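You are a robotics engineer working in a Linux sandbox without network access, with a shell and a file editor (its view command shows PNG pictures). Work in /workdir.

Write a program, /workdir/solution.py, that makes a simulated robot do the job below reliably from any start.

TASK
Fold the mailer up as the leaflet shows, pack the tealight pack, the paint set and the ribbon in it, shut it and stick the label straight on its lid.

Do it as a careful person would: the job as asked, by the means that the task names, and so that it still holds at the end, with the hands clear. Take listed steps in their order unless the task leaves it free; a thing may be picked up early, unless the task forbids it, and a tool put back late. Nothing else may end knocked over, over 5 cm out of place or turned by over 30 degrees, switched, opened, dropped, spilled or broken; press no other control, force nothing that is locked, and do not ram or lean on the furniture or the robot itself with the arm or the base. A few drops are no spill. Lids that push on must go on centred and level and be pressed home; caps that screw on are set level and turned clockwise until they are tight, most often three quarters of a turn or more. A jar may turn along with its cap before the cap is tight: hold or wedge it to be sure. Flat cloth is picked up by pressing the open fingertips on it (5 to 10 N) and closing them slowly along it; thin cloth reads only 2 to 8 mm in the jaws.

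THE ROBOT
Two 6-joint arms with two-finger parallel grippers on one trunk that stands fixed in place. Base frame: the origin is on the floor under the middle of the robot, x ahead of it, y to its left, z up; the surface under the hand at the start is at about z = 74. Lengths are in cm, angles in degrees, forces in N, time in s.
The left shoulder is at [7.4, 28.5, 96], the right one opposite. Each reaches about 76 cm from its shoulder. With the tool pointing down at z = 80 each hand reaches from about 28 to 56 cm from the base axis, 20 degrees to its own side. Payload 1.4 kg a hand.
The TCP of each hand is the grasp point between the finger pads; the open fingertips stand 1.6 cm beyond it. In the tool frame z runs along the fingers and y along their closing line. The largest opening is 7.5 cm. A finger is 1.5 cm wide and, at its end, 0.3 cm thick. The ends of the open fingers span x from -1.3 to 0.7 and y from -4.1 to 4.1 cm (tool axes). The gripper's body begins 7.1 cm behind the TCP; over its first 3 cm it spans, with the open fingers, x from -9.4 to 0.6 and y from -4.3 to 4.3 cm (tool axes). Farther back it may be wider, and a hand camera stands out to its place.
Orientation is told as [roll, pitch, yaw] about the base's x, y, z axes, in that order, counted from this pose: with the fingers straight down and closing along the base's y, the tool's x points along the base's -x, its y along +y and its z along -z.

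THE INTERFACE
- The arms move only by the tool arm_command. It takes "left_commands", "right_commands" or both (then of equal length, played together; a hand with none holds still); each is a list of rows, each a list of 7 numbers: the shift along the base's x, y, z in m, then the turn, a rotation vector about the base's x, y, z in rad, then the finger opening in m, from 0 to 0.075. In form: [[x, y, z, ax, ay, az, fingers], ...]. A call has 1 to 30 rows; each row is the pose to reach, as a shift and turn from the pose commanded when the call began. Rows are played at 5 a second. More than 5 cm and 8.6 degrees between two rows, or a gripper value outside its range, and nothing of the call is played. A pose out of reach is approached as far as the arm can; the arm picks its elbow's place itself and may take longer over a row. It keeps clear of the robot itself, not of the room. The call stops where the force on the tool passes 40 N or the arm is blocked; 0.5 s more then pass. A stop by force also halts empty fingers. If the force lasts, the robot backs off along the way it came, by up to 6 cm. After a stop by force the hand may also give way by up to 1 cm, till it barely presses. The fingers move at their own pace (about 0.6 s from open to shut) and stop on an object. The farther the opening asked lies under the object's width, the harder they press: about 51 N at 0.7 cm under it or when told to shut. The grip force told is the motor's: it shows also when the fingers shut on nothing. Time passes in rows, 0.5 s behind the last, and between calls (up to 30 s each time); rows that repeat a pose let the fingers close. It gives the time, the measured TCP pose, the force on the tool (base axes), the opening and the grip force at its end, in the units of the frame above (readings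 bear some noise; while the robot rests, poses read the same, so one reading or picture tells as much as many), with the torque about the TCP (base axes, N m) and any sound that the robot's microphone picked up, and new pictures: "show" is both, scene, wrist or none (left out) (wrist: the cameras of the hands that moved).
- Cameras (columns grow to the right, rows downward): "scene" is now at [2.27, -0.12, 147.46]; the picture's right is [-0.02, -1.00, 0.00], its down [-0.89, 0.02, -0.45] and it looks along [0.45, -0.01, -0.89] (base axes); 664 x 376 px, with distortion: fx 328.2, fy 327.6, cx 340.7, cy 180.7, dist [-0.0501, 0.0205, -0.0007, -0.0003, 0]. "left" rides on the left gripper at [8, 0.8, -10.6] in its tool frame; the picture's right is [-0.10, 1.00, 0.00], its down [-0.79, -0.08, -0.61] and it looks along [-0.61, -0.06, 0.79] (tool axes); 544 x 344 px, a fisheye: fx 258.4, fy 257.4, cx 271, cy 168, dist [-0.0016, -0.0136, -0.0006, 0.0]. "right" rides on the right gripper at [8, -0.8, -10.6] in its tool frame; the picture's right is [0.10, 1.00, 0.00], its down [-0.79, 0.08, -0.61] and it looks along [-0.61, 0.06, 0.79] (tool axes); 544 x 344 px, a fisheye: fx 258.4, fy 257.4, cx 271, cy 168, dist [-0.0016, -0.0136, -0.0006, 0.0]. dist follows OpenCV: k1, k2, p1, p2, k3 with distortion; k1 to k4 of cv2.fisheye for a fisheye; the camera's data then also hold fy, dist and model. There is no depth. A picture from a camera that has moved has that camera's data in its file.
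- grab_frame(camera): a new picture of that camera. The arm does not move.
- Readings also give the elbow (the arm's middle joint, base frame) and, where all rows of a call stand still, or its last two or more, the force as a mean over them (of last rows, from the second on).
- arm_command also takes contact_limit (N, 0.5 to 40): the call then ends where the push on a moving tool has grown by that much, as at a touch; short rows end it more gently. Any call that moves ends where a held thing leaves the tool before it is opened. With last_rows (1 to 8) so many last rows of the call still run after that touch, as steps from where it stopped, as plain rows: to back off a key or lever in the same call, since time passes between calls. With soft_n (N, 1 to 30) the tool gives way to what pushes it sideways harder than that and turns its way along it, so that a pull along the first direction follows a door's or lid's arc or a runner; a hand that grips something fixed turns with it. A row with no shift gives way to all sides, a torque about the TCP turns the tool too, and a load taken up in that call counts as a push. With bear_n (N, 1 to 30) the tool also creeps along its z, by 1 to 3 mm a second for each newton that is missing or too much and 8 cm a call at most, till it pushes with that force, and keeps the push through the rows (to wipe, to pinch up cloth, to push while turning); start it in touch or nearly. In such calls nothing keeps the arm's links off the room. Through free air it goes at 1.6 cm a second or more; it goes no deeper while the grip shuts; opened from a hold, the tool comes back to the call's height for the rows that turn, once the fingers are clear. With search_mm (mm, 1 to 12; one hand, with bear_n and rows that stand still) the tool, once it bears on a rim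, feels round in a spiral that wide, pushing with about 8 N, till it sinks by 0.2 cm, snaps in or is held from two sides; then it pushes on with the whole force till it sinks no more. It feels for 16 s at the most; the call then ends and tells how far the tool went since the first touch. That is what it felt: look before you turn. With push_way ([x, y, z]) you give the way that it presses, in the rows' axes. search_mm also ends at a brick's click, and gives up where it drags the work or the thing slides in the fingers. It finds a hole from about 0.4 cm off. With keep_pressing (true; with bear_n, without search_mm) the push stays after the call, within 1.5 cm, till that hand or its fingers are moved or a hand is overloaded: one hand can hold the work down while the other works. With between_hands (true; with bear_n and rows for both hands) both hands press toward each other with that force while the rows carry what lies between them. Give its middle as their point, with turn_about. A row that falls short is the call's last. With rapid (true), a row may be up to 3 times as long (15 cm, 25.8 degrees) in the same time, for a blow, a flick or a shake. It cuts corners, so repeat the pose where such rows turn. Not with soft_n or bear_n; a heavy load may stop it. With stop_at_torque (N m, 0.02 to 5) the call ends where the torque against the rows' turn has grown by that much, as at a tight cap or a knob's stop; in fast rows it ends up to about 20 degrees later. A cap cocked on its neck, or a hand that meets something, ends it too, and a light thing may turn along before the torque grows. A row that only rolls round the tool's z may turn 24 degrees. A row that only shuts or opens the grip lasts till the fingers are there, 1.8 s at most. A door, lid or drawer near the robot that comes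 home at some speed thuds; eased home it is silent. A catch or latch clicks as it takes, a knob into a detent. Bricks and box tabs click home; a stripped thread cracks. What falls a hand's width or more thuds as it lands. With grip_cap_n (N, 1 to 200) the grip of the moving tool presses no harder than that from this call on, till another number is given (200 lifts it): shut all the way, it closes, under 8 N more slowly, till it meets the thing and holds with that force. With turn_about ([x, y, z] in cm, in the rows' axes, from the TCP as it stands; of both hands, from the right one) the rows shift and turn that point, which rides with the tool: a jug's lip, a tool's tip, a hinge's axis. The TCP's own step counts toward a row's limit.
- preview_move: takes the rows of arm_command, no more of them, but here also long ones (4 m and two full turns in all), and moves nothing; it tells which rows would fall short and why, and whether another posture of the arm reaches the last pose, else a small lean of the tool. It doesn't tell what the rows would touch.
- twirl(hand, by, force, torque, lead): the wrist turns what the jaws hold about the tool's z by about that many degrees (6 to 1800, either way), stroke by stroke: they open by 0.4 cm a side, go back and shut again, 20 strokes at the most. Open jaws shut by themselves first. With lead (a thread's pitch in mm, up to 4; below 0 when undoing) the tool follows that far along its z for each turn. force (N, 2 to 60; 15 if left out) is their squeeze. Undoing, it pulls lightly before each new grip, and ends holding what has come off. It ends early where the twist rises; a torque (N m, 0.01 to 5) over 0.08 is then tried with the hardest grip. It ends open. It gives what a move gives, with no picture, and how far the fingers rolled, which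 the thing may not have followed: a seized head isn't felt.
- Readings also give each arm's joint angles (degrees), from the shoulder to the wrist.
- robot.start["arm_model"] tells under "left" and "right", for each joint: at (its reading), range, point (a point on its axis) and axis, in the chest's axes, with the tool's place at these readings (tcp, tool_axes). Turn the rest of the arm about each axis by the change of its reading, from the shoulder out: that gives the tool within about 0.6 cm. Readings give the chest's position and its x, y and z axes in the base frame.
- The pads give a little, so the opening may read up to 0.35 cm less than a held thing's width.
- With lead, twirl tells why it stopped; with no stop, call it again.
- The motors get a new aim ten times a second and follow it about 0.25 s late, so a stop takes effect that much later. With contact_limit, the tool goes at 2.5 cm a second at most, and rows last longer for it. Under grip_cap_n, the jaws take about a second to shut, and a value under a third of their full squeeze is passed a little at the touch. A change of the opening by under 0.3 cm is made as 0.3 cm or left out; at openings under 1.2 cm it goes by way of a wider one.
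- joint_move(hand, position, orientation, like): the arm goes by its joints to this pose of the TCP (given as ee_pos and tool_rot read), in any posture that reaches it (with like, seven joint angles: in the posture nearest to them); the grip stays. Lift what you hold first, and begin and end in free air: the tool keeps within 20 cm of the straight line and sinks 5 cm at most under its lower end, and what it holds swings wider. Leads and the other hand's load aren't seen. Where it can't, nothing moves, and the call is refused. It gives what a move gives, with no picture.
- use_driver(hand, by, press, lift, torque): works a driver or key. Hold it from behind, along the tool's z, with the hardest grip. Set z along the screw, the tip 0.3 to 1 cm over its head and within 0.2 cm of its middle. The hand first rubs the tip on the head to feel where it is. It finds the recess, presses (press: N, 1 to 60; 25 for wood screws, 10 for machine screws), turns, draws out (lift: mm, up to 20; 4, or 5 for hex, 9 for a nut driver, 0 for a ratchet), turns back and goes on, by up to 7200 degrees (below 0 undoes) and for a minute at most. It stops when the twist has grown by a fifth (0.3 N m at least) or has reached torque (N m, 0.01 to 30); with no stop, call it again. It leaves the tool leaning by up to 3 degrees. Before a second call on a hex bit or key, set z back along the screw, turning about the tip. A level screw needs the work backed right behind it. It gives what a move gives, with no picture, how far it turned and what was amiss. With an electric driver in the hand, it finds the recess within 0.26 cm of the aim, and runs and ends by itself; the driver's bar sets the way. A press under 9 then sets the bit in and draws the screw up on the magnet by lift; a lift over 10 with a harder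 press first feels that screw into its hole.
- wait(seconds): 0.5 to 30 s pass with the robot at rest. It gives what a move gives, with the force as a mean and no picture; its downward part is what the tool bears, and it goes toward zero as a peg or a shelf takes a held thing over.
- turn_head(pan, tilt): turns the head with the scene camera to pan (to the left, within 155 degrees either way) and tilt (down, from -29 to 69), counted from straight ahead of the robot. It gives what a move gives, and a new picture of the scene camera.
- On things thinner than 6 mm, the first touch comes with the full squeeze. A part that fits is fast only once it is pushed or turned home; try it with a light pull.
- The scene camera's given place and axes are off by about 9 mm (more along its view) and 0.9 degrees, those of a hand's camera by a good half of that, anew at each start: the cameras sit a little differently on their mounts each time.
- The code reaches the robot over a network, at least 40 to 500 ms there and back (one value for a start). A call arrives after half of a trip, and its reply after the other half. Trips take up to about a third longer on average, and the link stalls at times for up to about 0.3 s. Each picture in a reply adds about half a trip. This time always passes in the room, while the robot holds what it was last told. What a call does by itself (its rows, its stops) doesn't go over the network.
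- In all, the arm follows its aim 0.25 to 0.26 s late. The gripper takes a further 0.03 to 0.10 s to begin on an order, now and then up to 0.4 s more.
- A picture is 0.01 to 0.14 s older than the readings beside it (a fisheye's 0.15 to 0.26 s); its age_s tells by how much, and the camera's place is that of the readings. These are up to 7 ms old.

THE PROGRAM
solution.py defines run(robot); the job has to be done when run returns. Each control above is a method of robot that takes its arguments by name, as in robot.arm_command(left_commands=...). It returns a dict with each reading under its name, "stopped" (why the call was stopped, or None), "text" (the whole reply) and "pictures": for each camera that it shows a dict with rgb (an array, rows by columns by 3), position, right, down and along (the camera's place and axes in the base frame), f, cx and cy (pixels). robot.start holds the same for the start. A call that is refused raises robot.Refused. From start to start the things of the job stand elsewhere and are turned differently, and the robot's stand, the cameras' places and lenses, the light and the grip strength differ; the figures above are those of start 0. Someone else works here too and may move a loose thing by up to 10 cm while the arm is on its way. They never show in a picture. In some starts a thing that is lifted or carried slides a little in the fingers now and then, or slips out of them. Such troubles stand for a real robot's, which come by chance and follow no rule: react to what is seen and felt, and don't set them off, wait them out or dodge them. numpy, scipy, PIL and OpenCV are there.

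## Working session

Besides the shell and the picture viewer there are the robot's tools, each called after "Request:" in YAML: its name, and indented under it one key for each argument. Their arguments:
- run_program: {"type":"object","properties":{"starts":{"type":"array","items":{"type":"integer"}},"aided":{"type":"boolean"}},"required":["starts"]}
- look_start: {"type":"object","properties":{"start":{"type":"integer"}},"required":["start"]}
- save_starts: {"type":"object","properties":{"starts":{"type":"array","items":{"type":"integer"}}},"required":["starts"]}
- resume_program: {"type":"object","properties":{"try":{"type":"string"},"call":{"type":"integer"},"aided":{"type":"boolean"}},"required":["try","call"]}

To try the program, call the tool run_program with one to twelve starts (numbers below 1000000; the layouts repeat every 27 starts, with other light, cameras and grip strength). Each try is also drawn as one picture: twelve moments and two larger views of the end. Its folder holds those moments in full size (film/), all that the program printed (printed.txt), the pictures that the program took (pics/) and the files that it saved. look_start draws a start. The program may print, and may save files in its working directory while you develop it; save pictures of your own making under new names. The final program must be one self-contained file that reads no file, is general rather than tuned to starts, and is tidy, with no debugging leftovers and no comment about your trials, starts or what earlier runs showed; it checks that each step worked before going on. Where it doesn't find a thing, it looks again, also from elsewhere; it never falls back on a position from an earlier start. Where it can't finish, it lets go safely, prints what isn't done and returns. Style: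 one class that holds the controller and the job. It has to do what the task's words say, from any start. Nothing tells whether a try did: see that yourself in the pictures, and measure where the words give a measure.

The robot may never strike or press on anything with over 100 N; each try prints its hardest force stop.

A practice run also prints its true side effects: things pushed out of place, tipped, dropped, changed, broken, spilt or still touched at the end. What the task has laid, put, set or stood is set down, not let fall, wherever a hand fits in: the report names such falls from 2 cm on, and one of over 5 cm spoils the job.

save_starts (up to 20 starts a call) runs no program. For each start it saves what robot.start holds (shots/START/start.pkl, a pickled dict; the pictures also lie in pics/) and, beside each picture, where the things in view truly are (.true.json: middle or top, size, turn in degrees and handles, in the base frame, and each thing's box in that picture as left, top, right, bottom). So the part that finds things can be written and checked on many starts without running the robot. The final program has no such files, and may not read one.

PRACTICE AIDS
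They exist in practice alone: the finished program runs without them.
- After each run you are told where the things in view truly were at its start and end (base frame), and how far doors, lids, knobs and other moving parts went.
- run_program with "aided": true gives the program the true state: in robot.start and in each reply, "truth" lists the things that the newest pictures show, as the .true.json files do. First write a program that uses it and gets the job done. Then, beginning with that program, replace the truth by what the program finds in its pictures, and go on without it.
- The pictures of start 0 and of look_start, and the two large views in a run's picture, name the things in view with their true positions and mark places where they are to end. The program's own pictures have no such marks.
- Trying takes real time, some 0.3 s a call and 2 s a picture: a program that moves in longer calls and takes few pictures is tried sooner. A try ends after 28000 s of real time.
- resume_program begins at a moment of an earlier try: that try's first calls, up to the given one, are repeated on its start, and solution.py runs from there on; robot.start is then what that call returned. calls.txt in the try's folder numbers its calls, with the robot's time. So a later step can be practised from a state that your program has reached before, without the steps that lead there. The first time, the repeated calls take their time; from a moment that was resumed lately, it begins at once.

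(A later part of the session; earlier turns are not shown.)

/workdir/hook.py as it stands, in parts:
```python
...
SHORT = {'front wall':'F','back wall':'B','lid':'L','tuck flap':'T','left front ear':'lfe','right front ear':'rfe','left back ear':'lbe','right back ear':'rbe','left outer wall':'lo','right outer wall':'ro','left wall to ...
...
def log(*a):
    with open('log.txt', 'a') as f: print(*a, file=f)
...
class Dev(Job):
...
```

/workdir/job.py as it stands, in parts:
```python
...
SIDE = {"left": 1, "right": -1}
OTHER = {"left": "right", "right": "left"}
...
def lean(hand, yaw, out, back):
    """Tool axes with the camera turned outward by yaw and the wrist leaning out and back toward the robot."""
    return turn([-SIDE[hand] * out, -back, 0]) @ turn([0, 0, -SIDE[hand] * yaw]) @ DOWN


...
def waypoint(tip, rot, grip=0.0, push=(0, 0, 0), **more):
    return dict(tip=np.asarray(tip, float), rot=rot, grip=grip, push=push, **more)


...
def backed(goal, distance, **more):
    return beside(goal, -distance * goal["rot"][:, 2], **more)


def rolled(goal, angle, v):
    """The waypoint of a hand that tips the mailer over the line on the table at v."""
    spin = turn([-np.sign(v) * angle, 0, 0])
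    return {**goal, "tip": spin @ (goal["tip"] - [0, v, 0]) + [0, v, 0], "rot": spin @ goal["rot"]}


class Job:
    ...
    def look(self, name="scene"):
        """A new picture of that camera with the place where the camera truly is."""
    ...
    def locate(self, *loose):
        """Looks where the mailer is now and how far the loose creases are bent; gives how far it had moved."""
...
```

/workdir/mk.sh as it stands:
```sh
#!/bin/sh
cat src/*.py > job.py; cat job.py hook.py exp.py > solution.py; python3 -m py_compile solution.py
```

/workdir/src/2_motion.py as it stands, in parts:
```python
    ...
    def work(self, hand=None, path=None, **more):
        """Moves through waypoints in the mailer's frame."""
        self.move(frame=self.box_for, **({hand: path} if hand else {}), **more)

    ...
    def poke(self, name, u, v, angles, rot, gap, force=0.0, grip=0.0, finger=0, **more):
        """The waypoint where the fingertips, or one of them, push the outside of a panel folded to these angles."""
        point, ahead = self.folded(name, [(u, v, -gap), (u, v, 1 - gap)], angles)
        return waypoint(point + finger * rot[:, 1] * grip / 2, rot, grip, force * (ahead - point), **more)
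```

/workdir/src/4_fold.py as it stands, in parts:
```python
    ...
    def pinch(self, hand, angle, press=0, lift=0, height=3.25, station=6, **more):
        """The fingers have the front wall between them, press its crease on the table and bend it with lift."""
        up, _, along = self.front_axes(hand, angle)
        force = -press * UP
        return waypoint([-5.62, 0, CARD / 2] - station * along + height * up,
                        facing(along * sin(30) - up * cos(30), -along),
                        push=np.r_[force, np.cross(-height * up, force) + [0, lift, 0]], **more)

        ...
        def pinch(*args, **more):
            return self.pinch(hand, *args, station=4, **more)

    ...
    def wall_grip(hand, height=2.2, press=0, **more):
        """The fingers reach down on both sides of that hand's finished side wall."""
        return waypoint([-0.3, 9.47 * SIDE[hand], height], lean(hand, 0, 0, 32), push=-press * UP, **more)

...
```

```bash
cd /workdir; cat src/5_pack.py src/6_lid.py src/7_label.py src/8_job.py; cat hook.py; cat sm.sh lg.sh sn.py ed.py
```

```text
    # ---------------------------------------------------------------- packing

    def grasp(self, name, found):
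        """The most upright waypoint within reach that takes the thing across its width, and its lean, or None."""
        away = found.centre - self.arms["right"].points[0]
        ahead, options = atan(away[1], away[0]), []
        for yaw in [ahead] if name == "ribbon" else [found.yaw, found.yaw + 180]:
            for back in range(26, 47, 4):
                for side in (0, -8, 8):
                    goal = waypoint(found.centre + turn([0, 0, yaw]) @ [-0.4, 0, 0.5 - SIZES[name][2] / 2],
                                    turn([0, 0, yaw]) @ turn([side, 0, 0]) @ rpy(0, -back, 0), min(SIZES[name][1] + 2.4, 7.5))
                    if self.margin("right", goal, beside(goal, 5 * UP)) > 0.7:
                        options.append((back / 2 + abs(side) - cos(yaw - ahead), goal, back))
        return min(options, key=lambda option: option[0])[1:] if options else None

    def pull_nearer(self, name, found):
        """Hooks the fingertips behind the nearer end of a thing that lies too far off and draws it round."""
        away = (found.centre - self.arms["right"].points[0]) * [1, 1, 0]
        away, (length, width, _) = away / np.linalg.norm(away), SIZES[name]
        end = 0 if name == "ribbon" else -0.3 * length * found.rot[:, 0] * np.sign(found.rot[:, 0] @ away)
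        over = self.radial("right", found.centre + end + (width / 2 + 2.5) * away + 3.5 * UP)
        if not over:
            raise RuntimeError(f"the {name} is out of reach")
        self.move(right=[{**over, "free": True}, beside(over, -3.8 * UP, step=1),
                         beside(over, -3.8 * UP - 6 * away, step=1), beside(over, 2 * UP - 6 * away)])

    def pick(self, name):
        """Finds and takes a thing; gives how it lies in the tool and the tool's lean, or None if that failed."""
        found = self.seek("right", name, BOARD, [other for other in PLACES if other != name])
        for _ in range(4):
            plan = self.grasp(name, found)
            if not plan:
                return self.pull_nearer(name, found)
            self.move(step=3.5, rest=2, right=beside(plan[0], 5 * UP, free=True))
            self.settle("right")
            last, found = found, self.find_thing(self.look("right"), name, BOARD)
            if not found:
                return None
            if np.linalg.norm(found.centre - last.centre) < 1.5:
                break
        goal, back = self.grasp(name, found) or plan
        self.move(right=[beside(goal, 3 * UP), {**goal, "step": 1.5}])
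        self.move(right=dict(grip=0), rest=5, grip_cap_n=12)
        self.move(right=beside(goal, 5 * UP, grip=0), rest=2)
        if not self.holds(name):
            return None
        centre = goal["rot"].T @ (found.centre - goal["tip"]) * [1, 0, 1]
        return SimpleNamespace(centre=centre, rot=rpy(0, -back, 0).T, back=back)

    def holds(self, name):
        return abs(self.width("right") - SIZES[name][1]) < 0.6

    def filling(self):
        """The area of what lies in the mailer, as far as the scene camera sees it."""
        self.park("right")
        self.locate("lid")
        camera, (u, v) = self.look(), np.mgrid[-3:5:0.25, -8:8:0.25]
        red, green, _ = self.channels(camera)
        pixels = self.project(camera, self.at(np.stack([u, v, np.full_like(u, 2.2)], -1), self.box))
        return self.sample((red < 1.22 * green) | (red > 2.1 * green), pixels).sum() / 16

    def put(self, name, held):
        """Carries the thing in over the side wall and sets it down on the base, feeling for a way past the walls."""
        v, tilt = PLACES[name]
        rot, gate = lean("right", 0, tilt, min(held.back, 34)), waypoint([-1, -23, 10], lean("right", 0, 0, 26))
        corners = (np.vstack(self.corners(name)) @ held.rot.T + held.centre) @ rot.T
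        self.move(step=3, right=backed(beside(self.aim("right"), 3 * UP), 2, free=True))
        self.approach("right", {**gate, "free": True}, "lid")
        for u in (0.8, -0.2, 1.6):
            if not self.holds(name):
                break
            down = waypoint([u - corners[:, 0].mean(), v - corners[:, 1].mean(), CARD - corners[:, 2].min()], rot)
            above = beside(down, [0, -0.3 * v, 7.5])
            self.work("right", [beside(above, [-1, 0, 1]), above], rest=2)
            self.settle("right")
            self.work("right", [beside(down, [0, -0.08 * v, 2], step=1.5), {**down, "step": 1, "push": -2 * UP}], rest=2)
            if self.where("right")[2] < self.aim("right")["tip"][2] + 2.5:
                wide = SIZES[name][1] + 0.6
                self.work("right", {**down, "grip": wide}, rest=3, grip_cap_n=200)
                self.work("right", [backed(down, 3, grip=wide), waypoint([-2.5, 0.6 * v, 10.5], rot, wide), gate])
                return
        self.work("right", {**gate, "grip": self.arms["right"].grip})
        if self.holds(name):
            raise RuntimeError(f"the {name} doesn't go down into the mailer")

    def pack(self, name):
        before = self.filling()
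        for _ in range(5):
            held = self.pick(name)
            if held:
                self.put(name, held)
            self.move(right=dict(grip=7.5), grip_cap_n=200)
            if self.filling() > before + 7:
                return
        raise RuntimeError(f"the {name} didn't get into the mailer")

    # ---------------------------------------------------------------- shutting the lid

    def lid_grip(self, angle, press=0, **more):
        """The right fingers have the upright lid's edge between them."""
        return waypoint(self.folded("lid", [16.5, -7.1, 0], {"back": 90, "lid": angle}), sideways("right", 60, angle),
                        push=-press * UP, **more)

    def fold_wing(self, hand):
        """Swings a wing round into the jaws and squeezes it flat on the lid, so that it stays at a right angle."""
        side, wing = SIDE[hand], hand + "_wing"

        def push(angle, grip, force=0, radius=3.9):
            rot = turn([0, 0, side * np.interp(angle, [45, 150], [15, 0])]) @ sideways(hand, 62 - 4 * side, 5)
            return self.poke(wing, 17.3, side * (8.62 + radius), {"back": 90, "lid": 5, wing: angle}, rot,
                             np.interp(angle, [0, 90, 150, 180], [0.9, 0.6, 0.4, 0.15]), force, grip, side)

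        self.work(hand, [beside(push(-40, 2), [0, 6 * side, 0], free=True), push(-40, 2)])
        for angle, grip in ((25, 3), (50, 5), (75, 6.5), (100, 6.3), (125, 4.8)):
            self.drive(hand, push(angle, grip, 3 + angle / 125))
        self.work(hand, push(180, 0, 0, 2.4), rest=3)
        self.work(hand, [push(125, 4.4), push(100, 6), push(60, 6.5), beside(push(60, 6.5), [0, 3 * side, 0])])
        self.angles[wing] = 92

    def tuck_grip(self, lid, tuck, back, radius, grip=None, out=50, push=(0, 0, 0)):
        """One left finger lies on the tuck flap; without a given opening, the other lies on the lid's outside."""
        angles, rot = {"back": 90, "lid": lid, "tuck": tuck}, sideways("left", out, back)
        if grip is None:
            normal = np.array([cos(lid), 0, sin(lid)])
            span = self.folded("lid", [15, 0, 0], angles) - self.folded("tuck", [22.95 + radius, 0, -0.3], angles)
            grip = (0.2 + span @ normal) / (rot[:, 1] @ normal)
        return {**self.poke("tuck", 22.95 + radius, 0, angles, rot, 0.3, 0, grip, 1), "push": np.array(push, float)}

    def fold_tuck(self):
        """Bends the tuck flap over in small steps, always pushing square on it, while the right hand holds the lid."""
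        behind = self.tuck_grip(6, -35, 0, 4.2, 4)
        self.work("left", [beside(behind, [0, 13, 0], free=True), behind, self.tuck_grip(6, -5, 10, 3.7, 4)])
        tuck, force = 0, 2.5
        for _ in range(25):
            ahead = tuck + 12
            back, grip = (np.interp(ahead, [10, 40, 70, 100], keys) for keys in ([15, 25, 12, -5], [4, 4, 4.6, 5]))
            push = -(force + ahead / 40) * np.array([cos(ahead + 3), 0, sin(ahead + 3)])
            goal = self.tuck_grip(6, ahead, back, 3.7, grip, push=push)
            self.work(left=beside(goal, self.lid_shift(), push=push), right=dict(push=[-push[0] / 2, 0, -6]), rest=2)
            u, _, z = (self.local(self.where("left")) - goal["rot"][:, 1] * grip / 2 - self.lid_shift()
                       - self.folded("tuck", [22.95, 0, 0], {"back": 90, "lid": 6}))
            tuck = atan(-u, z) - 2
            force += np.clip((ahead - tuck - 2) / 12, -0.6, 0.7)
            if tuck > 98 or not 2 < np.hypot(u, z) < 5.4:
                break
        bent = tuck > 98 and 2 < np.hypot(u, z) < 5.4
        if bent:
            self.work("left", [beside(self.tuck_grip(6, tuck, -8, 3.7), self.lid_shift(), push=-press * UP, rows=4)
                               for tuck, press in ((115, 6), (130, 5), (148, 3.5))], rest=3)
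            self.work("left", [self.tuck_grip(6, 115, -5, 3.8), self.tuck_grip(6, 90, 0, 3.8, 5.5)])
        loose = self.tuck_grip(6, 50, 0, 4.4, 6.5)
        self.work("left", [beside(loose, (0 if bent else 3) * UP), beside(loose, [0, 12, 3])], right=dict(push=-6 * UP))
        return bent

    def lid_shift(self):
        """How far the lid has pushed the right hand aside."""
        return (self.local(self.where("right")) - self.local(self.aim("right")["tip"])) * [1, 1, 0]

    def fold_lid_flaps(self):
        self.locate("lid")
        self.approach("right", beside(self.lid_grip(0, grip=7), [0, -11, 0], free=True), "lid")
        self.work("right", [self.lid_grip(0, grip=7), self.lid_grip(3, grip=5), self.lid_grip(5)], rest=3)
        self.work("right", self.lid_grip(5, 6))
        self.fold_wing("left")
        if not any(self.fold_tuck() for _ in range(3)):
            raise RuntimeError("the tuck flap can't be bent")
        self.angles["tuck"] = 78
        hold = self.pinch("left", 90, station=2)
        clear = beside(hold, [-1.8, 0, 0], grip=5)
        self.work("left", [beside(clear, [-2, 15, 13], free=True), beside(clear, 6 * UP), clear, hold], rest=3)
        self.work("left", self.pinch("left", 90, 10, station=2))
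        self.work("right", self.lid_grip(5, grip=5), rest=2)
        self.work("right", beside(self.lid_grip(5, grip=5), [0, -9, 0]))
        self.fold_wing("right")
        self.work("left", [hold, {**clear, "rows": 4}, beside(clear, 6 * UP)])
        self.stand_by(*HANDS)

    def shut_lid(self):
        """Keeps the tuck flap bent under while the lid swings down behind the front wall, then presses it home."""
        def swing(lid, tuck):
            back, out = lid - np.interp(lid, [6, 45], [16, 30]), np.interp(lid, [6, 45], [50, 35])
            push = np.interp(lid, [20, 50], [-0.8, 0]), 0, np.interp(lid, [20, 60], [-3.4, -2.4])
            return self.tuck_grip(lid, tuck, back, 3.6, out=out, push=push)

        def press(lid, back, grip, force):
            return self.poke("lid", 19.93, 0, {"back": 90, "lid": lid}, sideways("left", 35, back), 0.2, force, grip, -1)

        over = self.tuck_grip(6, 50, 0, 3.8, 6.5)
        self.approach("left", beside(over, [0, 13, 0], free=True), "lid")
        self.work("left", [over, self.tuck_grip(6, 88, -5, 3.5, 5, push=-UP),
                           *(self.tuck_grip(6, tuck, -8, 3.6, push=-2 * UP) for tuck in (110, 128))], rest=2)
        for lid, tuck in ((25, 130), (45, 132), (55, 132), (65, 132), (75, 128)):
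            self.drive("left", swing(lid, tuck), 0.4)
        self.work("left", [{**press(*keys), "rows": 4} for keys in (
            (76, 35, 5, 3), (80, 15, 7.5, 4), (87, 5, 7.5, 6), (90, 5, 7.5, 8))], rest=4)
        self.work("left", [press(90, 5, 7.5, 0), backed(press(90, 5, 7.5, 0), 12)])
        self.stand_by("left")
        self.angles.update(lid=90, tuck=90, left_wing=92, right_wing=92)
        self.locate("lid")

    # ---------------------------------------------------------------- the label

    def peel_label(self):
        """Pinches the corner that stands out of the feeder and peels the label off; gives its slip, or None."""
        found, corner = self.seek("left", "label", FEEDER), np.array([-2.4, 3.1, 0])

        def go(path, **more):
            self.move(frame=lambda hand: np.r_[found.centre[:2], found.yaw], **more,
                      left=[{**goal, "tip": goal["tip"] + (found.centre[2] - TABLE) * UP} for goal in path])

        def peel(angle, force):
            return waypoint([-1.1 - 1.3 * cos(angle), corner[1], 1.3 * sin(angle)], label_grip(angle), step=0.7,
                            push=force * np.array([-cos(angle), 0, sin(angle)]))

        near = waypoint(corner + [-6, 2, 5], label_grip(30), 2.4)
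        for _ in range(3):
            go([{**near, "free": True}], step=3.5, rest=2)
            last, found = found, self.find_thing(self.look("left"), "label", FEEDER)
            if not found:
                return None
            if np.linalg.norm(found.centre - last.centre) < 1.5:
                break
        frame = [*found.centre[:2], found.yaw]
        pinches = [waypoint(corner, label_grip(dip), 2.4) for dip in range(12, 31, 3)]
        pinch = next((goal for goal in pinches if self.margin("left", self.placed(beside(goal, [-3, 0, FEEDER]), frame)) > 0.5),
                     pinches[-1])
        go([beside(pinch, [-3, 0, 0])], rest=2)
        self.settle("left")
        for back in (0, 0.4, 0.8):
            go([beside(pinch, [-back, 0, 0], step=0.7)], rest=2)
            self.settle("left")
            self.move(left=dict(grip=0), rest=4, grip_cap_n=200)
            if self.width("left") < 0.2:
                break
            self.move(left=dict(grip=2.4), rest=3)
        else:
            go([beside(pinch, [-3, 0, 0]), near])
            return None
        go([peel(30, 1), peel(45, 2)])
        for force in (3, 5, 7, 9):
            go([peel(65, force)], rest=3)
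            if self.where("left")[2] > found.centre[2] + 2.1:
                break
        go([waypoint(corner + [1, 0, 8], label_grip(65), step=0.7), waypoint(corner + [-3, -6, 12], label_grip(65))])
        return self.label_slip()

    def dabs(self, spots):
        """Waypoints of the right fingertips that press on these spots of the lid, one by one."""
        path = []
        for u, v in spots:
            down = waypoint([u, v, LID_TOP], lean("right", 0, 22, 10), push=-6 * UP)
            path += [beside(down, 0.9 * UP), down, down, beside(down, 0.9 * UP)]
        return path

    def stick_label(self):
        """Lays the label down from its far edge on, holds it there to let go of its corner and presses all of it on."""
        def lay(angle, height=0, **more):
            return waypoint([3.3 - 5.4 * cos(angle), 3.1, LID_TOP + 5.4 * sin(angle) + height], label_grip(30), **more)

        slip = next((slip for slip in (self.peel_label() for _ in range(4)) if slip is not None), None)
        if slip is None:
            raise RuntimeError("the label didn't come off the feeder")
        watch = waypoint([0, -11, LID_TOP + 7], lean("right", 0, 22, 10), free=True)
        self.locate()
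        self.approach("left", beside(lay(30, 7), [-2, 6, 0], free=True))
        self.work(left=lay(30, 2, step=1.5), right=watch, rest=3)
        self.settle("left")
        self.arms["left"].held_box = np.r_[self.at([-slip[0], -slip[1], 0], self.box)[:2], self.box[2] - slip[2]]
        self.work("left", [lay(30, 1.5, step=1), *(lay(angle, step=0.5) for angle in (30, 20, 11))], rest=2)
        path = self.dabs([(2.2, -3.2), (2.2, -1.1), (2.2, 1.1), (2.2, 3.2), (0, -3.2), (0, -1.1), (1.2, 0.8)])
        self.work("right", beside(path[0], UP))
        self.settle("right")
        self.work("right", path[:-1] + [dict(push=-10 * UP)], rest=2)
        loose = beside(lay(11), [0.3, 0, 0.5], grip=1.6)
        self.work("left", loose, rest=3)
        self.work("left", [*(beside(loose, [-far, 0.4 * far, 0.1 * far], step=0.7) for far in (1.5, 3, 4.5)),
                           beside(loose, [-4, 4, 8], rot=label_grip(55))])
        self.arms["left"].held_box = None
        self.work("right", path[-1:] + self.dabs([(u, v) for u in (2.2, 0, -2.2) for v in (-3.4, -1.1, 1.1, 3.4)]))
        self.work("right", watch)
        self.stand_by(*HANDS)
        self.locate("lid")
        found = self.find_thing(self.look(), "label", LID_TOP)
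        if not found or (abs(self.local(found.centre)[:2]) > [2.2, 4]).any() or abs(found.yaw - self.box[2]) > 10:
            raise RuntimeError("the label isn't straight on the lid")

    def label_slip(self):
        """Lets the label hang before the scene camera; gives how it has slid and turned in the fingers, or None."""
        self.move(left=waypoint([42, 10, TABLE + 22], label_grip(100), free=True), rest=3)
        self.settle("left")
        camera, rot = self.look(), turn([0, 100, 0])
        centre = self.where("left") + rot @ [2.1, -3.1, 0]
        ways = np.array([[*0.6 * rot[:, 0], 0, 0, 0], [*0.6 * rot[:, 1], 0, 0, 0], [0, 0, 0, *6 * rot[:, 2]]])
        fit = self.fit_thing(camera, "label", self.thing_mask(camera, "label"), centre, rot, ways,
                             np.mgrid[-4:5, -4:5, -6:7].reshape(3, -1).T)
        return np.r_[((fit.centre - centre) @ rot)[:2], turn_of(rot.T @ fit.rot)[2]] if fit.score > 0.6 else None

    # ---------------------------------------------------------------- the job

    def steps(self):
        return [("find the mailer", self.survey), ("front", self.fold_front),
                ("rfe", lambda: self.fold_front_ear("right")), ("back", self.fold_back),
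                ("rbe", lambda: self.fold_back_ear("right")), ("straight", self.straighten_back), ("rside", lambda: self.fold_side("right")),
                ("change", self.change_hands), ("lfe", lambda: self.fold_front_ear("left")),
                ("lbe", lambda: self.fold_back_ear("left")), ("lside", lambda: self.fold_side("left")),
                ("letgo", self.place_tray), *((name[:3], lambda name=name: self.pack(name)) for name in PLACES),
                ("flaps", self.fold_lid_flaps), ("shut", self.shut_lid), ("label", self.stick_label)]


# ======================================================== development hook
import pickle, sys, time, traceback
np.set_printoptions(suppress=True, linewidth=170, precision=2)
SHORT = {'front wall':'F','back wall':'B','lid':'L','tuck flap':'T','left front ear':'lfe','right front ear':'rfe','left back ear':'lbe','right back ear':'rbe','left outer wall':'lo','right outer wall':'ro','left wall top':'lt','right wall top':'rt','left inner wall':'li','right inner wall':'ri','left lid wing':'lw','right lid wing':'rw'}
PIV = {'F': (-5.62, 0), 'B': (5.62, 0), 'lo': (0, 9.82), 'ro': (0, -9.82)}
def log(*a):
    with open('log.txt', 'a') as f: print(*a, file=f)
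def truebox(truth):
    T = {t['name']: t for t in truth}; m = T.get('mailer')
    if not m: return None
    A = {SHORT[n[7:]]: t for n, t in T.items() if n[7:] in SHORT}
    y = [atan(A[k]['axis'][1], A[k]['axis'][0]) + o for k, o in (('F', -90), ('B', 90), ('L', 90), ('lo', 0), ('ro', 180)) if k in A]
    return np.array([*m['centre'][:2], np.mean([(a + 180) % 360 - 180 for a in y]) if y else (m['yaw'] + 270) % 360 - 180])
class Counted:
    def __init__(s, robot, n=0): s._r = robot; s.n = n; s.notes = []; s.start = robot.start; s.Refused = robot.Refused; s.truth = robot.start.get('truth') or []
    def __getattr__(s, name):
        f = getattr(s._r, name)
        def call(**k):
            o = f(**k); s.n += 1
            if name == 'preview_move' and 'short' in o['text']: s.notes[:] = [n for n in s.notes if n[:2] != 'PV'] + ['PV%d:' % (1 + sum(int(n[2]) for n in s.notes if n[:2] == 'PV') % 9) + re.sub(r'hand would fall short|the arm would meet|; .*', '', o['text'])[:60]]
            if o.get('truth'): s.truth = o['truth']
            s.notes += re.findall('heard:.*', o.get('text', '')) + ([o['stopped'][:90]] if o.get('stopped') else []) + re.findall('.*short.*', o.get('text', '') if name != 'preview_move' else '')
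            return o
        return call
class Dev(Job):
    gauge = np.zeros(3); last = {}; known = {}
    def caller(s):
        f = sys._getframe(1)
        while f.f_code.co_name in ('move', 'work', 'play', 'drive', 'settle', 'tell', 'approach', 'look', 'locate', 'stand_by', 'park', '<genexpr>', '<lambda>'): f = f.f_back
        return f'{f.f_code.co_name}:{f.f_lineno}'
    def tell(s, hands=(), tag=''):
        T = {t['name']: t for t in s.robot.truth}; A = {SHORT[n[7:]]: round(t['now']) for n, t in T.items() if n[7:] in SHORT}
        ch = {k: v for k, v in A.items() if abs(v - s.last.get(k, 0)) > 1.5}; s.last = {**s.last, **ch}; s.known = {**s.known, **A}
        b = truebox(s.robot.truth); box = ''
        if b is not None and s.box is not None:
            d = b - s.gauge - s.box; box = 'd[%.1f,%.1f,%.0f]' % tuple(d) + (' tilt%d' % T['mailer']['tilt'] if T['mailer']['tilt'] > 1 else '')
        H = ' '.join(f"{h[0].upper()}{(s.local(s.where(h)) if s.box is not None else s.where(h)).round(1).tolist()}F{np.array(s.reply[h + '_wrist_force']).round().astype(int).tolist()}g{s.width(h):.1f}/{s.reply[h + '_grip_force']:.0f}".replace(' ', '') for h in hands)
        log(f"[{s.robot.n}] {s.caller()} {tag}", ' '.join(f'{k}={v}' for k, v in ch.items()), '|', box, H, *s.robot.notes); s.robot.notes.clear()
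    def play(s, rows, **k):
        try: super().play(rows, **k)
        finally:
            if s.caller()[:6] != 'settle' and sys._getframe(1).f_code.co_name != 'settle': s.tell(list(rows))
        for c in WATCH.get(s.caller().split(':')[0], ()): s.look(c)
    def move(s, **k):
        P = {h: (k[h] if isinstance(k[h], list) else [k[h]]) for h in HANDS if h in k}
        if s.caller().split(':')[0] not in WATCH: return super().move(**k)
        n = max(map(len, P.values()))
        for i in range(n): super().move(**{**k, **{h: p[i] if i < len(p) else {} for h, p in P.items()}, **({} if i == n - 1 else {'rest': 0})})
    def look(s, name='scene'):
        c = super().look(name)
        pickle.dump(dict(camera=c, box=s.box, angles=s.angles, truth=s.robot.truth, gauge=s.gauge, known=s.known), open(f'snap_{s.robot.n:03d}_{s.caller().split(":")[0]}_{name}.pkl', 'wb'))
        return c
    def fit_mailer(s, camera, loose, reach):
        f = super().fit_mailer(camera, loose, reach); b = truebox(s.robot.truth)
        if f and (loose or abs(f.x[:3] / [1, 1, 4]).max() > .3 or f.wrong > 15 or b is None or abs((f.box - b + s.gauge) / [1, 1, 4]).max() > .3): log('    fit', reach, 'moved', f.x[:3], 'err', f.box - (b - s.gauge) if b is not None else '', {k: round(f.angles[k]) for k in loose}, f.matched, f.wrong)
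        if not f: log('    fit none')
        return f
    def calibrate(s, *a):
        ok = super().calibrate(*a); b = truebox(s.robot.truth)
        if ok and b is not None: s.gauge = b - s.box
        log('calibrated', ok, s.box, 'gauge', s.gauge); return ok
    def filling(s):
        a = super().filling(); log('    filling', a, [(t['name'], s.local(t['centre'] - np.r_[s.gauge[:2], 0]).round(1).tolist(), t['yaw'], t['tilt']) for t in s.robot.truth if t['name'] in PLACES]); return a
    def choose_place(s, *a):
        g = super().choose_place(*a); log('    place', g); return g
    def save(s, name):
        pickle.dump(dict(n=s.robot.n, job={k: v for k, v in s.__dict__.items() if k not in ('robot', 'reply')}), open('ck_' + name + '.pkl', 'wb'))
        log(f"== {name} call {s.robot.n} t={s.reply['time_s']:.0f} cpu={time.process_time():.0f}", s.box, ' '.join(f'{k}={v}' for k, v in s.known.items() if abs(v) > 2))
def run(robot):
    j = Dev(Counted(robot))
    try:
        if RESUME:
            st = pickle.load(open(RESUME[0], 'rb')); j.__dict__.update(st['job']); j.robot.n = st['n']; fix(j)
        steps = j.steps(); names = [n for n, _ in steps]
        for name, step in steps[names.index(RESUME[1]) if RESUME else 0:]:
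            j.save(name.replace(' ', '_'))
            if name == UNTIL: break
            step()
        else: j.save('end')
        extra(j)
    except Exception:
        log('FAILED', [f'{f.name}:{f.lineno}' for f in traceback.extract_tb(sys.exc_info()[2])], repr(sys.exc_info()[1]))
        try: j.look()
        except Exception: pass
RESUME = None; UNTIL = None; WATCH = {}
def extra(j): pass
def fix(j): pass
def _slip(s):
    r = Job.label_slip(s); log('    slip', r, [(s.local(np.array(t['centre']) - np.r_[s.gauge[:2], 0]) - s.local(s.where('left')), t['yaw'], t['tilt']) for t in s.robot.truth if t['name'] == 'label']); return r
Dev.label_slip = _slip
#!/bin/sh
# sm.sh RUN... : state at the last step and the failure
for r in "$@"; do for d in runs/$r*; do echo "## $d"; grep '^==' $d/log.txt | tail -1 | cut -c1-210; grep -h 'FAILED\|stopped\|Stopped' $d/log.txt | sed "s/'\(work\|move\|play\|run\|add_rows\|leg\|<lambda>\|<genexpr>\):[0-9]*',\? \?//g" | cut -c1-260; done; done
#!/bin/sh
# lg.sh RUN [from-call] [to-call] [width]: log between calls; RUN is a prefix, or 087:14 for a start
d=$(ls -d runs/$(echo $1 | sed 's/:\(.*\)/_start\1/')  runs/$1* 2>/dev/null | head -1)
awk -v n=${2:-40} -v m=${3:-9999} '/^\[/{c=substr($1,2)+0} c>=n && c<=m {print}' $d/log.txt | cut -c1-${4:-170}
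"""sn.py 'run glob' 'snap glob' scale cols: montage of snaps"""
import sys,glob,pickle,numpy as np
from mont import mont
def load(run,pat): return [(f,pickle.load(open(f,'rb'))) for f in sorted(glob.glob(f'runs/{run}*/snap_{pat}.pkl'))]
if __name__=='__main__':
    S=load(sys.argv[1],sys.argv[2]); sc=float(sys.argv[3])
    mont([np.ascontiguousarray(d['camera'].rgb[::-1,::-1]) if d['camera'].fisheye else d['camera'].rgb for f,d in S],'view/'+(sys.argv[5] if len(sys.argv)>5 else 'a')+'.png',int(sys.argv[4]),sc,[f[5:-4].replace('/snap','') for f,d in S])
import glob
def rep(old,new,count=1):
    hits=[p for p in sorted(glob.glob('/workdir/src/*.py')) if old in open(p).read()]
    assert len(hits)==1 and open(hits[0]).read().count(old)==count, (len(hits),old[:70])
    s=open(hits[0]).read(); open(hits[0],'w').write(s.replace(old,new))
def method(name,new):
    import re
    for p in sorted(glob.glob('/workdir/src/*.py')):
        s=open(p).read(); m=re.search(r'(    @staticmethod\n)?    def %s\(.*?\n(?=\n    (def |@|# ---)|\n*\Z)'%name,s,re.S)
        if m: open(p,'w').write(s[:m.start()]+(new.strip('\n')+'\n' if new else '')+s[m.end()+(0 if new else 1):]); return
    raise KeyError(name)
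```

```bash
cd /workdir; for s in 0 9 14; do echo "### $s"; sed -n '/== rside/,$p' runs/092_start$s/log.txt | cut -c1-230 | head -24; done; cat exp_side.py | head -60
```

```text
### 0
== rside call 286 t=457 cpu=15 [40.2   4.73  0.7 ] lbe=-43 B=92 L=-10 F=90 rbe=93 rfe=95
[288] roll_side:1092  F=81 lo=2 lt=8 li=3 | d[0.3,0.4,1] tilt13 L[-6.0,6.7,5.7]F[0,0,3]g0.2/51 R[-5.0,-25.2,7.2]F[-1,0,0]g0.0/39
[290] roll_side:1093   | d[0.3,0.4,1] tilt13 R[-1.1,-20.2,4.0]F[-1,-1,0]g0.0/39
[292] roll_side:1094  ri=7 F=92 rt=8 ro=15 lt=1 | d[-0.9,0.9,1] L[-6.8,6.6,3.4]F[0,4,14]g0.2/51
    fit 2 moved [-1.03  0.96  0.58] err [-0.09  0.09 -0.01] {} 179 0
[295] roll_side:1098  rt=66 ri=55 ro=90 | d[0.1,-0.1,0] R[-0.7,-7.6,4.6]F[-1,-1,2]g4.6/0
[297] roll_side:1101  ri=88 | d[0.1,-0.1,0] R[-0.4,-8.7,2.2]F[0,1,1]g3.8/0
[299] roll_side:1102  ri=112 rfe=90 rt=68 rbe=90 | d[0.1,-0.2,0] R[-0.3,-9.5,2.1]F[-1,-1,2]g0.8/51
[301] press_tabs:1109  ri=103 rt=64 | d[0.1,-0.2,0] R[-0.3,-9.4,2.2]F[0,0,1]g3.1/1
[303] press_tabs:1110  rt=50 ri=72 ro=85 | d[0.1,-0.2,0] R[-0.1,-9.2,7.6]F[0,-1,0]g0.0/35
[311] press_tabs:1112  rt=45 ri=98 | d[0.1,-0.2,0] R[-1.1,-8.3,5.5]F[1,3,5]g0.0/36
[313] press_tabs:1113  rt=48 ri=73 | d[0.1,-0.2,0] R[-0.4,-9.1,7.6]F[0,0,0]g0.0/36
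[315] press_tabs:1116  ri=107 ro=88 rt=44 | d[0.1,-0.2,0] R[0.6,-8.4,1.8]F[1,0,0]g3.8/0
[317] press_tabs:1117  ro=90 ri=123 rt=56 | d[0.1,-0.2,0] R[0.3,-9.4,1.4]F[3,1,2]g0.8/51
[319] press_tabs:1109  ri=109 | d[0.1,-0.2,0] R[-0.3,-9.2,2.6]F[0,1,-1]g3.0/0
[321] press_tabs:1110  rt=50 ri=79 ro=86 | d[0.1,-0.2,0] R[-0.2,-9.1,7.5]F[0,-1,0]g0.0/36
[329] press_tabs:1112  ri=114 rt=48 ro=89 | d[-0.0,-0.3,0] R[-2.7,-8.4,3.7]F[3,5,5]g0.0/36
[331] press_tabs:1113  ri=74 rt=40 ro=56 | d[-0.0,-0.4,0] R[-0.6,-8.8,7.6]F[-1,0,-1]g0.0/36
[333] press_tabs:1116  ri=67 rt=54 ro=47 | d[0.8,0.0,3] R[1.0,-8.8,6.1]F[-12,-4,28]g3.9/2
[335] press_tabs:1117  ri=59 rfe=88 rt=64 rbe=87 ro=40 | d[0.8,0.0,4] R[1.0,-9.2,6.0]F[-12,-5,30]g1.3/51
[337] press_tabs:1109  ri=72 rt=50 | d[0.8,0.0,4] R[1.2,-8.3,6.6]F[-7,-2,16]g3.0/1
[339] press_tabs:1110  ri=78 ro=27 rt=44 | d[0.7,0.0,3] R[-0.6,-10.1,7.5]F[0,-1,0]g0.0/39
[345] press_tabs:1112  ri=82 rt=42 ro=40 | d[0.7,0.0,3] R[-0.9,-10.0,6.0]F[0,-1,25]g0.0/39
[347] press_tabs:1113  ri=76 ro=42 | d[0.7,0.0,3] R[-0.3,-9.4,7.6]F[0,0,0]g0.0/39
### 9
== rside call 192 t=234 cpu=17 [37.2   0.9  -2.08] lbe=-20 rfe=93 B=89 L=-4 F=92 rbe=88 rw=-3
[196] roll_side:1092  F=77 lo=2 lt=7 li=6 B=87 | d[1.5,0.9,1] tilt16 L[-4.3,8.1,5.4]F[0,-1,-1]g0.2/55 R[-3.9,-25.2,7.8]F[0,0,1]g0.0/40 PV2:right : row 20, 21, 22, 23 (row 20:  the robot's body
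[199] roll_side:1093   | d[1.5,0.9,1] tilt16 R[-1.3,-20.3,3.8]F[-1,-1,0]g0.0/39 PV1:right : row 1 (row 1:  the robot's body
[201] roll_side:1094  ri=8 F=91 rt=8 ro=15 lt=1 | d[1.9,0.6,3] L[-4.1,7.2,2.1]F[-1,3,16]g0.2/54
    fit 2 moved [2.14 0.48 2.31] err [ 0.22 -0.13 -0.53] {} 167 0
[204] roll_side:1098  ri=46 rt=78 ro=88 | d[-0.1,0.1,1] R[-0.8,-7.7,4.2]F[0,-1,3]g4.6/0
[206] roll_side:1101  rfe=89 ri=78 | d[-0.1,0.1,1] R[-0.6,-8.8,2.3]F[-1,0,2]g3.9/1
[208] roll_side:1102  ri=111 ro=90 rt=69 rbe=90 | d[-0.1,0.1,1] R[-0.5,-9.3,2.2]F[-2,0,2]g0.8/54
[210] press_tabs:1109  ri=99 rt=67 | d[-0.1,0.1,1] R[-0.4,-9.1,2.2]F[-1,-1,1]g3.0/1
[212] press_tabs:1110  ri=64 rt=43 ro=61 rbe=88 | d[-0.1,0.1,1] R[-0.3,-9.2,7.5]F[-1,-1,2]g0.0/41
[214] press_tabs:1112  ri=69 rt=49 ro=59 | d[-0.1,0.1,1] R[-0.6,-9.3,6.5]F[-1,0,14]g0.0/42
[216] press_tabs:1113  ri=64 rt=46 ro=56 rbe=86 | d[-0.1,0.1,1] R[-0.3,-9.2,7.5]F[0,0,-1]g0.0/42
[218] press_tabs:1116  ri=79 rt=40 ro=60 rbe=90 | d[1.5,0.9,6] R[2.2,-8.5,6.0]F[-12,-5,28]g3.8/1
[220] press_tabs:1117  ri=68 rt=49 ro=63 rbe=110 | d[1.5,0.9,6] R[2.5,-8.6,6.0]F[-13,-4,29]g0.0/39
[222] press_tabs:1109  ro=60 rbe=101 | d[1.5,0.9,6] R[2.9,-7.8,6.7]F[-3,-3,12]g3.0/0
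[224] press_tabs:1110  ro=46 rbe=88 | d[1.2,0.7,5] R[-0.2,-9.4,7.2]F[0,-1,0]g0.0/41
[228] press_tabs:1112  ri=72 | d[1.2,0.7,5] R[-0.8,-9.1,6.3]F[0,-1,18]g0.0/41
[230] press_tabs:1113  ri=67 rt=47 | d[1.2,0.7,5] R[-0.4,-9.0,7.5]F[0,0,1]g0.0/42
[232] press_tabs:1116  ri=77 rfe=94 rt=42 ro=59 rbe=102 | d[1.3,0.6,4] R[-0.5,-9.0,6.9]F[-1,-1,2]g3.8/0 stopped in row 5 (right hand): the force on the tool passed its limit at 44 N (the reading
FAILED ['run:1547', '<lambda>:1463', 'fold_side:1122', 'press_tabs:1116', 'work:385', 'move:1515', 'move:265', 'play:1509', 'play:328'] RuntimeError('a move was cut short: stopped in row 5 (right hand): the force on the tool passe
### 14
== rside call 288 t=334 cpu=16 [38.07  6.29 -0.85] lbe=-39 F=91 B=92 L=-8 rfe=93 rbe=90 rw=-3
[292] roll_side:1092  F=82 lt=9 li=4 | d[0.7,0.8,2] tilt15 L[-5.7,7.1,5.8]F[0,-2,2]g0.2/58 R[-4.7,-25.3,7.3]F[0,0,0]g0.0/43 PV2:right : row 22, 23 (row 22:  the robot's body
[294] roll_side:1093   | d[0.7,0.8,2] tilt15 R[-1.4,-20.4,3.5]F[-1,0,1]g0.0/44
[296] roll_side:1094  ri=8 rt=8 F=90 ro=14 lt=1 | d[0.5,0.6,1] L[-5.3,6.4,3.4]F[-2,4,14]g0.2/58
    fit 2 moved [0.48 0.57 1.39] err [-0.05 -0.03 -0.03] {} 235 1
[299] roll_side:1098  ri=52 rt=80 ro=86 | d[0.1,0.0,0] R[-1.4,-8.1,3.8]F[0,0,2]g4.6/1
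[301] roll_side:1101  rfe=90 ro=89 ri=63 rt=98 | d[0.1,-0.1,0] R[-1.3,-9.4,1.7]F[-1,0,2]g3.8/1
[303] roll_side:1102  ri=112 rt=68 | d[0.2,-0.1,1] R[-1.1,-9.7,1.8]F[-1,0,3]g0.8/58
[305] press_tabs:1109  ri=98 rt=70 | d[0.2,-0.2,1] R[-0.9,-9.7,1.9]F[-1,-1,0]g3.0/0
[307] press_tabs:1110  rt=68 ri=112 | d[0.2,-0.2,0] R[-0.9,-9.7,6.7]F[0,-1,0]g0.8/58
[315] press_tabs:1112  rt=66 ri=114 | d[0.3,-0.2,1] R[-1.1,-9.8,6.2]F[-1,1,16]g0.8/58
[317] press_tabs:1113   | d[0.3,-0.5,0] R[-0.6,-10.0,7.1]F[0,0,-5]g0.8/58
[319] press_tabs:1116  ri=39 rfe=85 rt=79 ro=46 | d[1.3,0.1,5] R[1.4,-9.3,5.8]F[-12,-5,27]g3.9/2
[321] press_tabs:1117  rfe=77 rbe=98 ri=58 ro=22 F=88 rt=50 B=90 | d[1.5,-0.2,3] R[2.3,-9.5,3.9]F[1,1,0]g0.0/0 stopped in row 3 (right hand): the force on the tool passed its limit at 43 N (the reading
FAILED ['run:1547', '<lambda>:1463', 'fold_side:1122', 'press_tabs:1117', 'work:385', 'move:1515', 'move:265', 'play:1509', 'play:328'] RuntimeError('a move was cut short: stopped in row 3 (right hand): the force on the tool passe
KEYS = ((45, 25, 45, 0, .8, .8), (70, 40, 35, 0, .6, 1.2), (88, 55, 25, 2, .4, 1.6), (90, 80, 20, 6, .3, 2), (90, 105, 15, 5.8, .3, 2), (90, 130, 10, 4.2, .3, 1), (90, 155, 5, 2.6, .2, 0), (90, 180, 0, 0, .15, 0))
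def exp(robot):
    j = Fold(robot, '/workdir/st/ears.pkl'); j.show = ['right']; j.locate()
    hold = lambda a, **k: j.pinch_pose('F', 'left', 6, 30, a, **k)
    out = lambda w, d: {**w, 'tip': w['tip'] - d * w['rot'][:, 2], 'push': [0, 0, 0]}
    rl = lambda o, ti, ou, g, gap, f: {**j.roller('right', o, ti, ou, g=g, gap=gap, f=f), 'step': 1.2}
    w = j.roller('right', 20, 12, 50, gap=1, f=0)
    j.move(left=[j.rolled('left', hold(82, M=8), a) for a in (8, 16)], right=[{**out(w, 10), 'tip': j.at([-3, -30, 16]), 'free': 1}, out(w, 7)])
    j.move(right=w); j.move(left=[j.rolled('left', hold(86, M=15), 8), hold(90, P=12, M=20)]); j.tell('down')
    j.move(right=[rl(*k) for k in KEYS[:3]]); j.tell('up'); j.move(right=[rl(*KEYS[1]), rl(*KEYS[0]), rl(30, 15, 48, 0, 1.5, 0), out(rl(30, 15, 48, 0, 1.5, 0), 6)]); j.tell('rel')
    j.move(right=[out(j.lidpush('right', 50), 10), j.lidpush('right', 50, 0)] + [j.lidpush('right', b) for b in (70, 85, 95)], rest=2); j.tell('push')
    j.move(right=[j.lidpush('right', b, 0) for b in (80, 60)] + [out(j.lidpush('right', 60), 10), out(rl(30, 15, 48, 0, 1.5, 0), 6), rl(30, 15, 48, 0, 1.5, 0)]); j.snap('restored')
    j.locate(); j.save('pre79')
    for k in KEYS:
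        j.move(right=rl(*k), rest=2, grip_cap_n=200); (j.snap if k[1] in (55, 130, 180) else j.tell)('r%d_%d' % k[:2])
    j.move(right={**rl(*KEYS[-1]), 'push': [0, 0, -12]}, rest=3); j.snap('pressed')
    j.move(right=dict(grip=4, push=[0, 0, 0]), rest=3); j.snap('open', 'right'); j.move(right=out({**j.roller('right', 90, 180, 0), 'grip': 4}, 10)); j.snap('end', 'scene', 'right')
```

```bash
cd /workdir; grep -l 'press_tabs' runs/*/log.txt | head -30; for d in $(grep -l 'press_tabs' runs/0[6-8]*/log.txt | head -6); do echo "### $d"; grep -n 'roll_side\|press_tabs' $d | cut -c1-210 | sed -n '4,12p'; done
```

```text
runs/079_start5/log.txt
runs/092_start0/log.txt
runs/092_start14/log.txt
runs/092_start9/log.txt
### runs/079_start5/log.txt
30:[172] roll_side:1020  li=25 lt=98 lo=90 lbe=94 | d[-0.1,0.1,-1] L[-1.2,7.8,4.0]F[-2,1,2]g4.6/0
31:[173] roll_side:1023  lfe=91 li=58 lbe=92 | d[-0.1,0.1,-1] L[-0.7,9.1,1.9]F[-1,-1,0]g3.8/1
32:[174] roll_side:1024  li=106 lt=74 lbe=90 | d[0.0,0.1,-0] L[-0.8,9.5,1.9]F[2,-2,2]g0.8/59
33:[175] press_tabs:1031  li=102 lt=77 | d[0.0,0.2,-0] L[-0.7,9.7,2.0]F[-1,0,0]g3.0/0
34:[176] press_tabs:1032  lt=79 li=100 | d[0.0,0.2,-0] L[-0.4,9.4,7.2]F[-1,0,0]g0.0/46
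35:[180] press_tabs:1034  lt=92 li=88 | d[0.0,0.2,-0] L[-1.1,9.0,6.6]F[0,0,16]g0.0/46 heard: click, click
36:[181] press_tabs:1035   | d[0.0,0.2,-0] L[-0.6,9.0,7.5]F[0,0,0]g0.0/46
```

```bash
cd /workdir; cat > exp.py <<'E'
import os
RESUME=('/workdir/runs/092_start9/ck_rside.pkl','rside'); UNTIL='change'
def ang(s, tag='', h='r'):
    A = {SHORT[t['name'][7:]]: t['now'] for t in s.robot.truth if t['name'][7:] in SHORT}
    log('      ', tag, ' '.join(f'{k}={A[k]:.1f}' for k in (h+'o', h+'t', h+'i', h+'fe', h+'be') if k in A), 'sum %.1f' % (A[h+'o'] + A[h+'t'] + A[h+'i']))
def roll_side(self, hand):
        side, holder = SIDE[hand], OTHER[hand]
        def roll(outer, inner, out, grip, gap, force, radius=4.3):
            angles = {hand + "_outer": outer, hand + "_top": inner / 2, hand + "_inner": inner / 2}
            return self.poke(hand + "_inner", -1.3, side * (16.83 + radius), angles, lean(hand, 0, out, 34), gap, force, grip, side, step=1.2)
        tip_up = [rolled(self.pinch(holder, 82, 0, 8), angle, 14.6) for angle in (8, 16)]
        set_down = [rolled(self.pinch(holder, 86, 0, 15), 8, 14.6), self.pinch(holder, 90, 12, 20)]
        under = roll(20, 12, 50, 0, 1, 0, 4)
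        self.work(**{holder: tip_up, hand: [waypoint([-3, 30 * side, 16], under["rot"], free=True), backed(under, 7)]})
        self.work(hand, under)
        self.work(holder, set_down)
        self.angles.update({f"{hand}_outer": 17, f"{hand}_top": 8, f"{hand}_inner": 7})
        self.locate()
        self.clicks = 0
        for keys in ((45, 25, 45, 0, 0.8, 0.8), (70, 40, 35, 0, 0.6, 1.2), (88, 55, 25, 2, 0.4, 1.6), (90, 80, 20, 6, 0.3, 2), (90, 105, 15, 5.8, 0.3, 2), (90, 130, 10, 4.6, 0.3, 1)):
            self.work(hand, roll(*keys)); ang(self, keys)
        self.look(hand)
        for g in (3.8, 3.2, 2.7, 2.2, 1.8, 1.4, 0):
            self.work(hand, self.wall_grip(hand, 2.4, 3, grip=g), rest=3); ang(self, g)
            if g in (2.7, 1.4, 0): self.look(hand)
        for p in (12, 20, 28):
            self.work(hand, self.wall_grip(hand, 2.4, p), rest=6); ang(self, ('press', p))
        self.work(hand, self.wall_grip(hand, 2.4, 12), rest=2)
        for cap in (25, 15, 8, 4):
            self.work(hand, self.wall_grip(hand, 2.4, 12), rest=8, grip_cap_n=cap); ang(self, ('cap', cap))
        self.look(hand)
        self.work(hand, self.wall_grip(hand, 1.0, 0), rest=2, grip_cap_n=200); ang(self)
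        for g in (1.3, 1.7, 2.2, 3):
            self.work(hand, self.wall_grip(hand, 1.0, 0, grip=g), rest=3); ang(self, g)
        self.look(hand)
Dev.roll_side = roll_side
Dev.press_tabs = lambda s, h: None
E
./mk.sh
```

```text
(no output)
```

Request:
resume_program:
  try: "092_start9"
  call: 192
  aided: true

```text
start 9: the program ran to its end; ended at 296 s after 72 calls; force stops 0; side effects: parcel front is still touched; parcel right inner is still touched; picture: runs/093_start9/film.png
truly, at the start (base frame, cm): mailer middle [40.0, 1.7, 74.1], turned -66.0 degrees; tealight pack middle [63.8, -29.8, 75.9], turned 107.0 degrees; mailer inside top [40.3, 1.8, 74.3], turned -66.0 degrees; paint set middle [55.1, -32.1, 75.9], turned 100.0 degrees; ribbon middle [46.4, -34.3, 75.8], turned 104.0 degrees; label middle [49.5, 41.0, 81.5], turned -90.0 degrees; mailer left front ear middle [27.2, 9.2, 74.1], turned to -0.0 degrees (shut 90.0, open 0.0); mailer left outer wall middle [34.7, 13.6, 74.1], turned to -0.0 degrees (shut 90.0, open 0.0); mailer left wall top middle [33.3, 16.8, 74.1], turned to 0.0 degrees (shut 90.0, open 0.0); mailer front wall middle [31.9, -1.9, 74.1], turned to 0.0 degrees (shut 90.0, open 0.0); mailer left inner wall middle [31.9, 19.9, 74.1], turned to 0.0 degrees (shut 90.0, open 0.0); mailer left back ear middle [43.1, 16.1, 74.1], turned to 0.0 degrees (shut 90.0, open 0.0); mailer back wall middle [48.0, 5.2, 74.1], turned to -0.0 degrees (shut 90.0, open 0.0); mailer right front ear middle [36.8, -12.8, 74.1], turned to -0.0 degrees (shut 90.0, open 0.0); mailer right outer wall middle [45.2, -10.2, 74.1], turned to -0.0 degrees (shut 90.0, open 0.0); mailer left lid wing middle [51.5, 18.8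, 74.1], turned to 0.0 degrees (shut 90.0, open 0.0)
truly, at the end (base frame, cm): mailer middle [39.9, 1.7, 74.1], turned -89.0 degrees; tealight pack middle [63.8, -29.8, 75.9], turned 107.0 degrees; mailer inside top [40.3, 1.7, 74.3], turned -89.0 degrees; paint set middle [55.1, -32.1, 75.9], turned 100.0 degrees; ribbon middle [46.4, -34.3, 75.8], turned 104.0 degrees; label middle [49.5, 41.0, 81.5], turned -90.0 degrees; mailer right outer wall middle [40.0, -8.2, 77.3], turned to 89.3 degrees (shut 90.0, open 0.0); mailer right inner wall middle [40.0, -7.0, 77.7], turned to 104.8 degrees (shut 90.0, open 0.0); mailer right front ear middle [36.9, -7.9, 77.1], turned to 89.6 degrees (shut 90.0, open 0.0); mailer right wall top middle [40.0, -7.9, 80.6], turned to 64.0 degrees (shut 90.0, open 0.0); mailer left front ear middle [34.1, 13.6, 77.2], turned to -1.4 degrees (shut 90.0, open 0.0); mailer front wall middle [34.3, 1.6, 77.3], turned to 91.4 degrees (shut 90.0, open 0.0); mailer left outer wall middle [39.7, 14.7, 74.2], turned to 0.8 degrees (shut 90.0, open 0.0); mailer left wall top middle [39.6, 18.2, 74.2], turned to 1.2 degrees (shut 90.0, open 0.0); mailer back wall middle [45.7, 1.8, 77.3], turned to 86.1 degrees (shut 90.0, open 0.0); mailer right lid wing middle [47.0, -9.2, 85.9], turned to -2.5 degrees (shut 90.0, open 0.0)
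truly, parts that move: mailer left front ear turns from 90 (shut) to 0 (open) degrees: -0 at the start, -1.4 to -0 on the way, -1.4 at the end; mailer left outer wall turns from 90 (shut) to 0 (open) degrees: -0 at the start, -0 to 2.4 on the way, 0.8 at the end; mailer left wall top turns from 90 (shut) to 0 (open) degrees: 0 at the start, 0 to 11.3 on the way, 1.2 at the end; mailer front wall turns from 90 (shut) to 0 (open) degrees: 0 at the start, 0 to 117.4 on the way, 91.4 at the end; mailer left inner wall turns from 90 (shut) to 0 (open) degrees: 0 at the start, 0 to 10.1 on the way, 6.1 at the end; mailer left back ear turns from 90 (shut) to 0 (open) degrees: 0 at the start, -20.5 to 1.2 on the way, -20.4 at the end; mailer back wall turns from 90 (shut) to 0 (open) degrees: -0 at the start, -0.5 to 152.3 on the way, 86.1 at the end; mailer right front ear turns from 90 (shut) to 0 (open) degrees: -0 at the start, -0 to 170.7 on the way, 89.6 at the end
```

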